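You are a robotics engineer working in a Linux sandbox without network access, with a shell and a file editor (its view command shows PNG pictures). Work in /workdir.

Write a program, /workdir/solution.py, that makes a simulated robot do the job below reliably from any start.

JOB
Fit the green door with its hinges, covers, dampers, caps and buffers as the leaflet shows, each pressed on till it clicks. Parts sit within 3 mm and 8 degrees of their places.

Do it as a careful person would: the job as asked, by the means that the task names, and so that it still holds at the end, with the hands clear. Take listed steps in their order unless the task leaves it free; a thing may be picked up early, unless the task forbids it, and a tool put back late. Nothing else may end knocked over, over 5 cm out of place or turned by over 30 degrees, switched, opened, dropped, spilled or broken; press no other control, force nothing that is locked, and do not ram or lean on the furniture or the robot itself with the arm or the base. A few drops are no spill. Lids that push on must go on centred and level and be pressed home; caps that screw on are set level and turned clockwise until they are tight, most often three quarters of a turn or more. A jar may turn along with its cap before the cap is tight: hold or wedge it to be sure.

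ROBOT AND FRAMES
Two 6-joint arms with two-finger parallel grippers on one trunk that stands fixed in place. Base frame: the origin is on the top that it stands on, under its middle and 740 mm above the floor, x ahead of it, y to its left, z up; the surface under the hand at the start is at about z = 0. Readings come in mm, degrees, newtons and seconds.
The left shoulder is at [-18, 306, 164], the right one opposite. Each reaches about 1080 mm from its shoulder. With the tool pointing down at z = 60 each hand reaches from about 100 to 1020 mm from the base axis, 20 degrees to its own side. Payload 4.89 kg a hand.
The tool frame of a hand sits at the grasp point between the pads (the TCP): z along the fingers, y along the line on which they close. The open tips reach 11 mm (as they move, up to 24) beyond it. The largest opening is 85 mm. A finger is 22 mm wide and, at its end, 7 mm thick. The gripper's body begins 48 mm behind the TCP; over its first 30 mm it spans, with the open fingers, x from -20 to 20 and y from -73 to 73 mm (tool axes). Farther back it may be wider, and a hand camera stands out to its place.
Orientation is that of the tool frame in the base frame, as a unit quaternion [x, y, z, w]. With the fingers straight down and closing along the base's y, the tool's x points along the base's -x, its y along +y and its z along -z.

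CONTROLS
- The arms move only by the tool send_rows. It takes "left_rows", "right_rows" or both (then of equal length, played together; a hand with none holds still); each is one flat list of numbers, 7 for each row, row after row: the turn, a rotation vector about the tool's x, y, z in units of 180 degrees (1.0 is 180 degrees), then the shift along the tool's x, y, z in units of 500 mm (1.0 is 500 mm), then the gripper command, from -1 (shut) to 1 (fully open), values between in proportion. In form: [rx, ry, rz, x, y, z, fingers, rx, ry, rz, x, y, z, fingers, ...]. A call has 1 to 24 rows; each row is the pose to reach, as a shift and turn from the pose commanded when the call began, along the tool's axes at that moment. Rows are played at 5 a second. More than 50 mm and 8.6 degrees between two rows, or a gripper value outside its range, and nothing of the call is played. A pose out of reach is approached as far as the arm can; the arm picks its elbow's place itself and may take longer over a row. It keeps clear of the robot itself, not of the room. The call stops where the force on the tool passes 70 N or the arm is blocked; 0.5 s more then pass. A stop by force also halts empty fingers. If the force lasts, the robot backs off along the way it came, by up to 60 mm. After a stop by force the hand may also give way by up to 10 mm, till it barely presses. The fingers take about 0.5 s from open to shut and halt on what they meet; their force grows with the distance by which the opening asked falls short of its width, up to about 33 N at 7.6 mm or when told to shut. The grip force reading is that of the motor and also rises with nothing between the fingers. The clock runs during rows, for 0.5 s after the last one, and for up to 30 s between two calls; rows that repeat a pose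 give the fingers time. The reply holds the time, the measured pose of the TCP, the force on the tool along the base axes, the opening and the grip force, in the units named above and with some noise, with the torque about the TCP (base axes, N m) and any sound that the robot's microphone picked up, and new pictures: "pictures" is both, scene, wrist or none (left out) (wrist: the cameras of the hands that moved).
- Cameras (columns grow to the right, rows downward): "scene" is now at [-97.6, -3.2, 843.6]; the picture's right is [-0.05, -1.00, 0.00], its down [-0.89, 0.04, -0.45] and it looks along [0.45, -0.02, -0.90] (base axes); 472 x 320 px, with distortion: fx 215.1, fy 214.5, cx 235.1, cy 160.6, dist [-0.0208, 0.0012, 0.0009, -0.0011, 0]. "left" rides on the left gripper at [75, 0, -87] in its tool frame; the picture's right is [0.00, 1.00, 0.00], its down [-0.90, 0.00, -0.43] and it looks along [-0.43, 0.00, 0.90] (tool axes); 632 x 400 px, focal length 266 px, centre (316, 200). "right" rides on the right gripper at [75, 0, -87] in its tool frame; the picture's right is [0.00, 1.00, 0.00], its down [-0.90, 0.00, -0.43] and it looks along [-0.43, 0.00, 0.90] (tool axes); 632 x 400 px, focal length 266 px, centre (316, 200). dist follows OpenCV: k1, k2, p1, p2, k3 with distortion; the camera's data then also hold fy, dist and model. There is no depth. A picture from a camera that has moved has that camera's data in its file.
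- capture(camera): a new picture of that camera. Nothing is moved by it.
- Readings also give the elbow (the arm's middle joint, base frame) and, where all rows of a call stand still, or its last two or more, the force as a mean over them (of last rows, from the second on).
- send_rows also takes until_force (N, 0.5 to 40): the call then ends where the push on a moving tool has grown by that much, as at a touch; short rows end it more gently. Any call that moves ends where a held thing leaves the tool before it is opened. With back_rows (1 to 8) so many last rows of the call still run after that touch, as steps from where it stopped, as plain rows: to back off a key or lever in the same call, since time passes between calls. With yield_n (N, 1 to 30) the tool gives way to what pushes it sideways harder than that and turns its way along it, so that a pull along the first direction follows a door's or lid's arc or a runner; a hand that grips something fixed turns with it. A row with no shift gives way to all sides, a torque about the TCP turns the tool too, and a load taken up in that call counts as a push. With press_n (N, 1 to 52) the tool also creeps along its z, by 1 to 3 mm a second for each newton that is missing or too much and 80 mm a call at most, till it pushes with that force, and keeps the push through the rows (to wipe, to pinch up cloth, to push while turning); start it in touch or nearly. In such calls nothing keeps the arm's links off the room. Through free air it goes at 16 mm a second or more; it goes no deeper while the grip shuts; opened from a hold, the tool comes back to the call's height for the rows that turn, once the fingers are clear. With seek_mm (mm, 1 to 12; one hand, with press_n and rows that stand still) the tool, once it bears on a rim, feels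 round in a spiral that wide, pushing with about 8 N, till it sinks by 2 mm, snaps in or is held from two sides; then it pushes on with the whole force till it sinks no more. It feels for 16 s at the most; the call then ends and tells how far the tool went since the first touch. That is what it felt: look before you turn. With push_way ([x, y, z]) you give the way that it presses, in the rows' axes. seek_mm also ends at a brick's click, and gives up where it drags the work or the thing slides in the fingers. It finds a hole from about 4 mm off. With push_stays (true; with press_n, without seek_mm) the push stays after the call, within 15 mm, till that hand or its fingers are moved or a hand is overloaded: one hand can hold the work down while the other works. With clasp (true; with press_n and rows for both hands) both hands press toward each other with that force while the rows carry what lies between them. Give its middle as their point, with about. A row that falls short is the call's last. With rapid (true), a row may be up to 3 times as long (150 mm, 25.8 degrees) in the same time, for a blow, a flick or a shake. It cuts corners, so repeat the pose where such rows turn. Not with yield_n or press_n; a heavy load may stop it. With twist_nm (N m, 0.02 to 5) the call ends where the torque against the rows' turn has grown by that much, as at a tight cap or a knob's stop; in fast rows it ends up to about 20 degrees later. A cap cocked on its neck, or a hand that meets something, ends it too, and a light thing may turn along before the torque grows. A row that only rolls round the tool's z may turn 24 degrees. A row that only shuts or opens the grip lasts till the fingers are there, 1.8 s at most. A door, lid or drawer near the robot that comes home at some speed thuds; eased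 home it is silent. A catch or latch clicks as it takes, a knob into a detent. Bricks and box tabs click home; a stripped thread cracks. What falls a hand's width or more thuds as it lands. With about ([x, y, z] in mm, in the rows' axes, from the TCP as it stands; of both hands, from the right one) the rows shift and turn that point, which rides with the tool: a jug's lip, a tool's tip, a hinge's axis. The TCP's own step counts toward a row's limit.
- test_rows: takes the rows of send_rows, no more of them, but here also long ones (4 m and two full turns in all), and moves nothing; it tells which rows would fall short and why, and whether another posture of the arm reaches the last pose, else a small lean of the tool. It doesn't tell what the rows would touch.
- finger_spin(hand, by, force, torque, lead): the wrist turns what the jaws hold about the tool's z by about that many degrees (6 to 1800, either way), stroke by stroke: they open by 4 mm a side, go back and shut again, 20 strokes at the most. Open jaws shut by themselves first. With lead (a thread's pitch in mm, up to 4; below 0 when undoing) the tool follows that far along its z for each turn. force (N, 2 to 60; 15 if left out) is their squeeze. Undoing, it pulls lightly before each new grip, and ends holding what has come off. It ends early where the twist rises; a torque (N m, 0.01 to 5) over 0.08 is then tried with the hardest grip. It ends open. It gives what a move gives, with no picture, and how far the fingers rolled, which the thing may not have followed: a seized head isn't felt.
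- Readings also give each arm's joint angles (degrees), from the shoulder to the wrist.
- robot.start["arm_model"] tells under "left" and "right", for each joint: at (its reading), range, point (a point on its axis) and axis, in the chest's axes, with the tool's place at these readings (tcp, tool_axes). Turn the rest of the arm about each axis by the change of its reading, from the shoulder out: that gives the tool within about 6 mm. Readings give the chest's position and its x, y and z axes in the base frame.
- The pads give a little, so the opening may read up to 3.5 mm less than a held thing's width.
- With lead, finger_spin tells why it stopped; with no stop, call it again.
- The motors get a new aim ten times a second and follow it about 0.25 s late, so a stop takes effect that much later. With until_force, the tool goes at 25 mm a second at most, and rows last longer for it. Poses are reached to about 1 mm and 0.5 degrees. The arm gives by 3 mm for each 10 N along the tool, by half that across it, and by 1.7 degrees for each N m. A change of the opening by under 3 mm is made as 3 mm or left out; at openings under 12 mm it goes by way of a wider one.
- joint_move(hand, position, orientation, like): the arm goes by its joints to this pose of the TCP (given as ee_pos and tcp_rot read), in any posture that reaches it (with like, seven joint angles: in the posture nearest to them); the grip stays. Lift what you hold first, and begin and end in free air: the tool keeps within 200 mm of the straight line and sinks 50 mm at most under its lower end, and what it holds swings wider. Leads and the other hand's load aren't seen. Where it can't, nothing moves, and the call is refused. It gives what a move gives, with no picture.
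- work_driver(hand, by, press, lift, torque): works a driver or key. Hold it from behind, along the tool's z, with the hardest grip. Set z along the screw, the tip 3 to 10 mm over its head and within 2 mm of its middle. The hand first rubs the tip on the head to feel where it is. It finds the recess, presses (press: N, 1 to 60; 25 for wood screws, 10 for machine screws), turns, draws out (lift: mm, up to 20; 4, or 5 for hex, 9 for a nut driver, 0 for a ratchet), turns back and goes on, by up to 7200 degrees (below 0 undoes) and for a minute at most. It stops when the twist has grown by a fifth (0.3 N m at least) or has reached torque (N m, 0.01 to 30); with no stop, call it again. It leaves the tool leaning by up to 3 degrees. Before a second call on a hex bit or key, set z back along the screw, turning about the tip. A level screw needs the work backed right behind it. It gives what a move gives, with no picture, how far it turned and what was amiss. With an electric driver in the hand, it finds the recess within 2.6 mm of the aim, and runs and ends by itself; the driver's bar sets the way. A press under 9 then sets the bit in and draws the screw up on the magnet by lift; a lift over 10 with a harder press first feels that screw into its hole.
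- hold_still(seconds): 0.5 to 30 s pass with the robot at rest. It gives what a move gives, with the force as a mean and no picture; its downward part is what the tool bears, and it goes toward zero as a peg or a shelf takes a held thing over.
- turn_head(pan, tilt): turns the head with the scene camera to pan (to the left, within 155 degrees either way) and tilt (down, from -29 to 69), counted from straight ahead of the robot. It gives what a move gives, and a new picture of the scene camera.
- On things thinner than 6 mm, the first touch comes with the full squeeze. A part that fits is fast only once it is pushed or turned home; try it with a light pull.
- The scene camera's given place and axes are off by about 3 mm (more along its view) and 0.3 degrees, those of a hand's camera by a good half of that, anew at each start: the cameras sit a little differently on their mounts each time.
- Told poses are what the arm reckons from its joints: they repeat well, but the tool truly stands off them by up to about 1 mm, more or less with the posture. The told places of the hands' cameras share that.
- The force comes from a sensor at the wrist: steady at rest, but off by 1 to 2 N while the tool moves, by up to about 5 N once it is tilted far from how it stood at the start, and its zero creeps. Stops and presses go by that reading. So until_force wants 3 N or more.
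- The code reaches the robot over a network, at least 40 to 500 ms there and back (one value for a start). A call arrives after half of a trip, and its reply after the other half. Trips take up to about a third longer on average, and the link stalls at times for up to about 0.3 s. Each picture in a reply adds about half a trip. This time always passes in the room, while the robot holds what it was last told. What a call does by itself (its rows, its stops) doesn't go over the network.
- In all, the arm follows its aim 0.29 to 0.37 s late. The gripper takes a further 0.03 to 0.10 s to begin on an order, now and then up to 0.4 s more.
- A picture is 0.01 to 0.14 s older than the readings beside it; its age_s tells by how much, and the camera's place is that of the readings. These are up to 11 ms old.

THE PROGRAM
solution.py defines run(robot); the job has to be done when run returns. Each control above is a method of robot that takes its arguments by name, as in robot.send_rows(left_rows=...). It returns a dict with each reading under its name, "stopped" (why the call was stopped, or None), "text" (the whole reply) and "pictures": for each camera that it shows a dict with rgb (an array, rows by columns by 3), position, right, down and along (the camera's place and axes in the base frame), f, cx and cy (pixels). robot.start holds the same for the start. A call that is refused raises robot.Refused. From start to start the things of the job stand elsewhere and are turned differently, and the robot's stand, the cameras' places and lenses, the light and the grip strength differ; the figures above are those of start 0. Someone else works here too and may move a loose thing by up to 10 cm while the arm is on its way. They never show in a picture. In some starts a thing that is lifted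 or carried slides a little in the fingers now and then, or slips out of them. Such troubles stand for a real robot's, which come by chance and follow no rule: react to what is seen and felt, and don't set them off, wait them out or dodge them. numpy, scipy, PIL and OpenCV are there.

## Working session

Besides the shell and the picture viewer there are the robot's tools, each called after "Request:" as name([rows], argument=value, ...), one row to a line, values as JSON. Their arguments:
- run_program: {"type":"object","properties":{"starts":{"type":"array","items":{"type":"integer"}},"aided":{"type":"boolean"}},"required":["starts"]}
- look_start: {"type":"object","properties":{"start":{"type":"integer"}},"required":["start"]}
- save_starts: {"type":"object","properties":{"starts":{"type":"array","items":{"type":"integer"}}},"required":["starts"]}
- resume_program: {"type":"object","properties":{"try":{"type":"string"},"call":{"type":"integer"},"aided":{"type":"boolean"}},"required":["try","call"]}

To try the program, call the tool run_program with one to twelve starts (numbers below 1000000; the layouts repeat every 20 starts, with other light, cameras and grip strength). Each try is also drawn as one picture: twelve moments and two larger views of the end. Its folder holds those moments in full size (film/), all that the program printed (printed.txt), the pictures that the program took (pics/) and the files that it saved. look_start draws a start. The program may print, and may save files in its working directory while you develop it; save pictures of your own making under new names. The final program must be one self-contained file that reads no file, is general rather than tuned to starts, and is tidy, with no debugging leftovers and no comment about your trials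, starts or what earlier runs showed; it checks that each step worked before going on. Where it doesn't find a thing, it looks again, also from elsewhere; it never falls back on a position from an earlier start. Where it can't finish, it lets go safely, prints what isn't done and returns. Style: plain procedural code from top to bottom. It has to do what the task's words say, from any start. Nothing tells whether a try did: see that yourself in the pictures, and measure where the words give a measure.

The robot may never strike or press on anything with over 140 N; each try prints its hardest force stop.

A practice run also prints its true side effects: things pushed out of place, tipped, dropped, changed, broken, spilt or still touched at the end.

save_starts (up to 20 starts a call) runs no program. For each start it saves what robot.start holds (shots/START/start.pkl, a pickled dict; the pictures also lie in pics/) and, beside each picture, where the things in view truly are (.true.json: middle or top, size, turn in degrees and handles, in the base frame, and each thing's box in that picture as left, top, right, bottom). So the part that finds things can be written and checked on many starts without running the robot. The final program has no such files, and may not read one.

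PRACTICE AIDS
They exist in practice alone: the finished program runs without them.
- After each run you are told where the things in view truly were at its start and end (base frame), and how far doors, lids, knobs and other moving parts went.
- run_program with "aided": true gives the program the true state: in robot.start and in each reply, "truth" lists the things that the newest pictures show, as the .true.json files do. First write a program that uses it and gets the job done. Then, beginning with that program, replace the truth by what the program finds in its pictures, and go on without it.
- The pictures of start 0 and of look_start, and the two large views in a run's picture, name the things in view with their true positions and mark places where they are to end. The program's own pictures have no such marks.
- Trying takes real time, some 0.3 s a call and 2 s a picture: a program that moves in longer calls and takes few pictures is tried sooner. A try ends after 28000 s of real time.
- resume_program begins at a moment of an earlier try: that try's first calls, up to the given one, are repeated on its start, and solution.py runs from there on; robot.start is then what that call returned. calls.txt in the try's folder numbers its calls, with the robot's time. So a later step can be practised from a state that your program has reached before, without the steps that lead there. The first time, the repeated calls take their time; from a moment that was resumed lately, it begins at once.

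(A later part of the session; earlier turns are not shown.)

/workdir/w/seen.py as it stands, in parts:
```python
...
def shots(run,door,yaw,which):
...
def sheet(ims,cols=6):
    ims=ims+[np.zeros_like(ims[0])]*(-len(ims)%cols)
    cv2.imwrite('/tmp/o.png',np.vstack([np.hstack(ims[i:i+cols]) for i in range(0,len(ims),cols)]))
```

View /tmp/o.png

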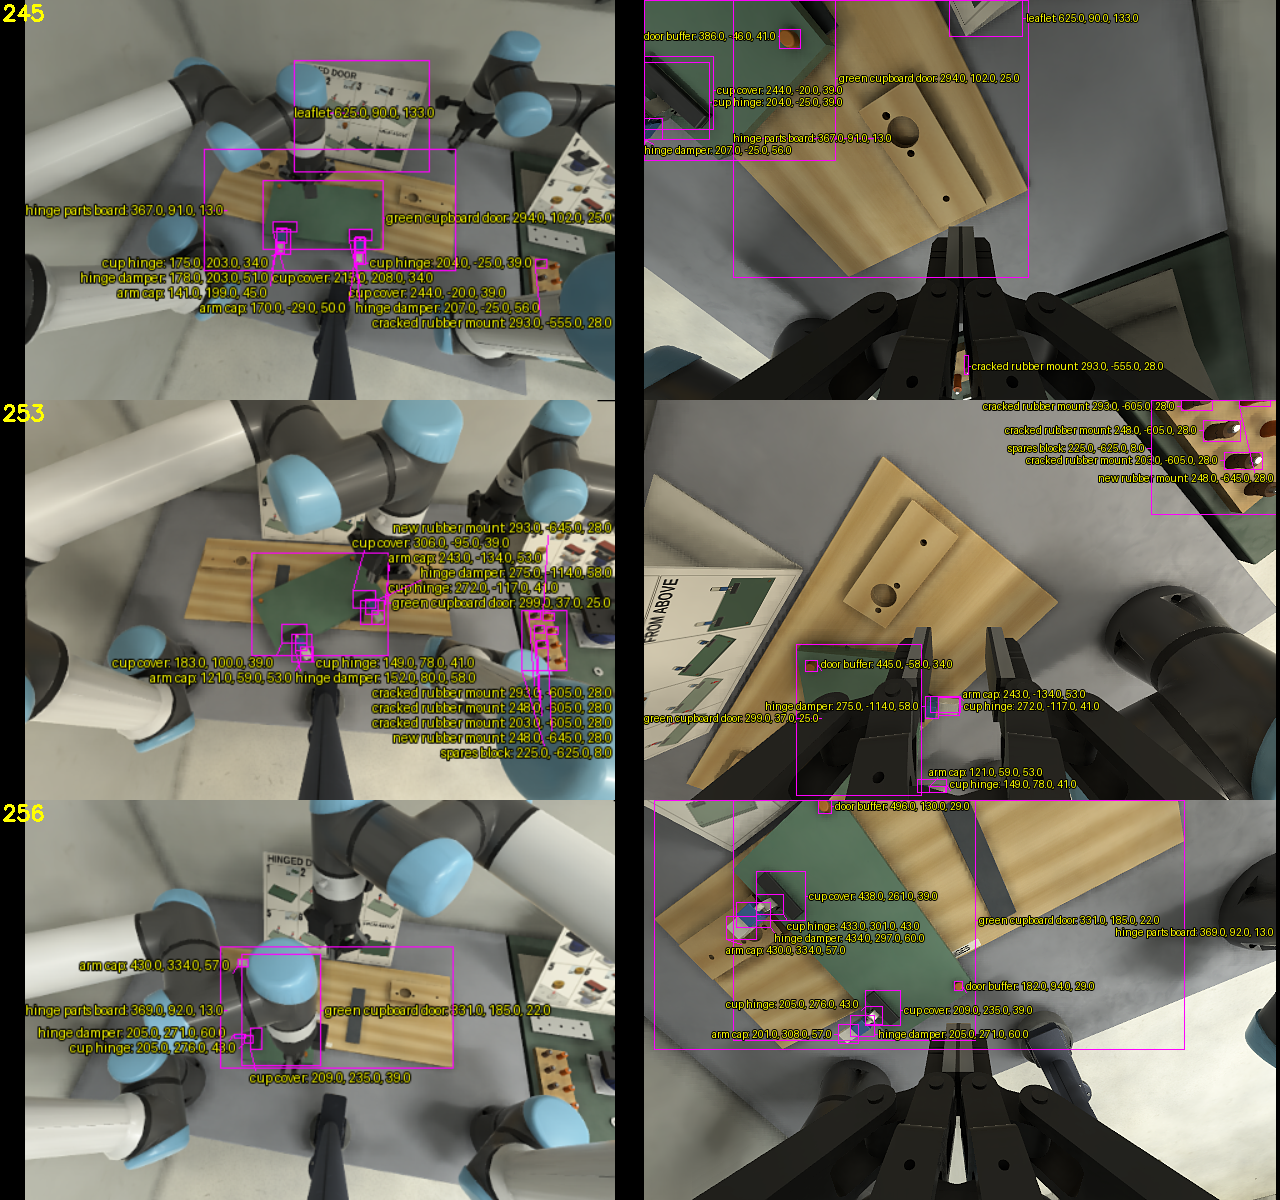

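View /tmp/o2.png

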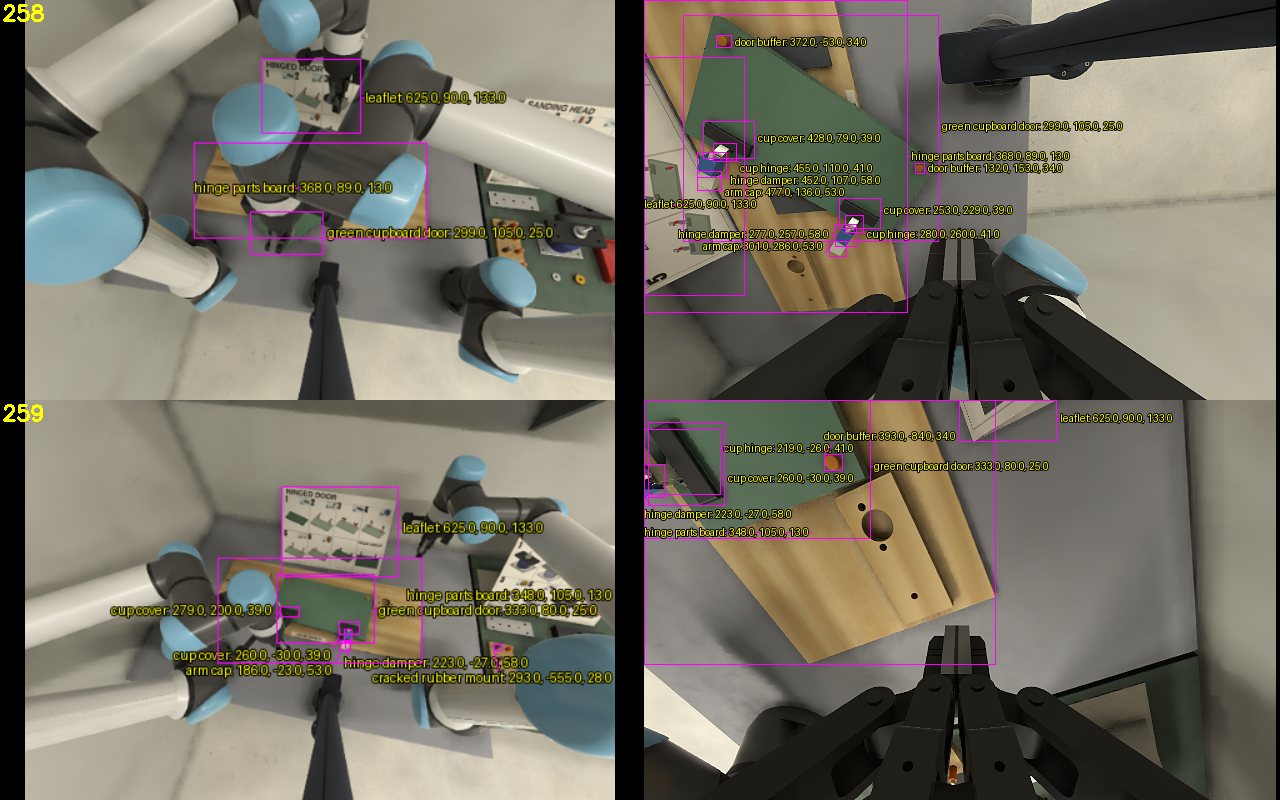

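```bash
cd /workdir; cat > /tmp/k.py <<'E'
import numpy as np,math
WANT={'h':(115,105),'c':(115,64),'d':(115,101),'a':(115,138),'b':(158,-73)}
D={244:((313,163),'h 448 84,h 222 36,c 439 124,c 214 76,d 447 88,d 222 39,a 455 51,a 229 3'),
245:((294,102),'h 175 203,h 204 -25,c 215 208,c 244 -20,d 178 203,d 207 -25,a 141 199,a 170 -29,b 386 -46'),
253:((299,37),'h 272 -117,h 149 78,c 306 -95,c 183 100,d 275 -114,d 152 80,a 243 -134,a 121 59,b 445 -58'),
256:((331,185),'h 433 301,h 205 276,c 438 261,c 209 235,d 434 297,d 205 271,a 430 334,a 201 308,b 496 130,b 182 94'),
258:((299,105),'h 455 110,h 280 260,c 428 79,c 253 229,d 452 107,d 277 257,a 477 136,a 301 286,b 372 -53,b 132 153'),
259:((333,80),'h 219 -26,c 260 -30,c 279 200,d 223 -27,a 186 -23,b 393 -84')}
for s,(d,t) in D.items():
    P=[(x.split()[0],np.array(x.split()[1:],float)-d) for x in t.split(',')]
    def err(a):
        a=math.radians(a); R=np.array([[math.cos(a),math.sin(a)],[-math.sin(a),math.cos(a)]])
        return max(math.hypot(abs((R@p)[0])-WANT[k][0],(R@p)[1]-WANT[k][1]) for k,p in P)
    a=min(np.arange(-180,180,.1),key=err); print(s,len(P),'yaw %.1f worst %.1f mm'%(a,err(a)))
exec(open('/workdir/w/seen.py').read())
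sheet(shots('034_start245',(294,102,25),97,['h-','h+','b-','b+']),cols=4)
E
python3 /tmp/k.py
```

```text
244 8 yaw -167.9 worst 1.3 mm
245 9 yaw 97.2 worst 1.7 mm
253 9 yaw 122.4 worst 1.2 mm
256 10 yaw 6.5 worst 1.4 mm
258 10 yaw -40.4 worst 1.4 mm
259 6 yaw 85.4 worst 0.7 mm
```

View /tmp/o.png

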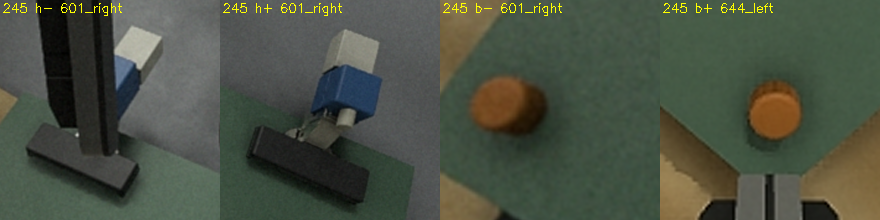

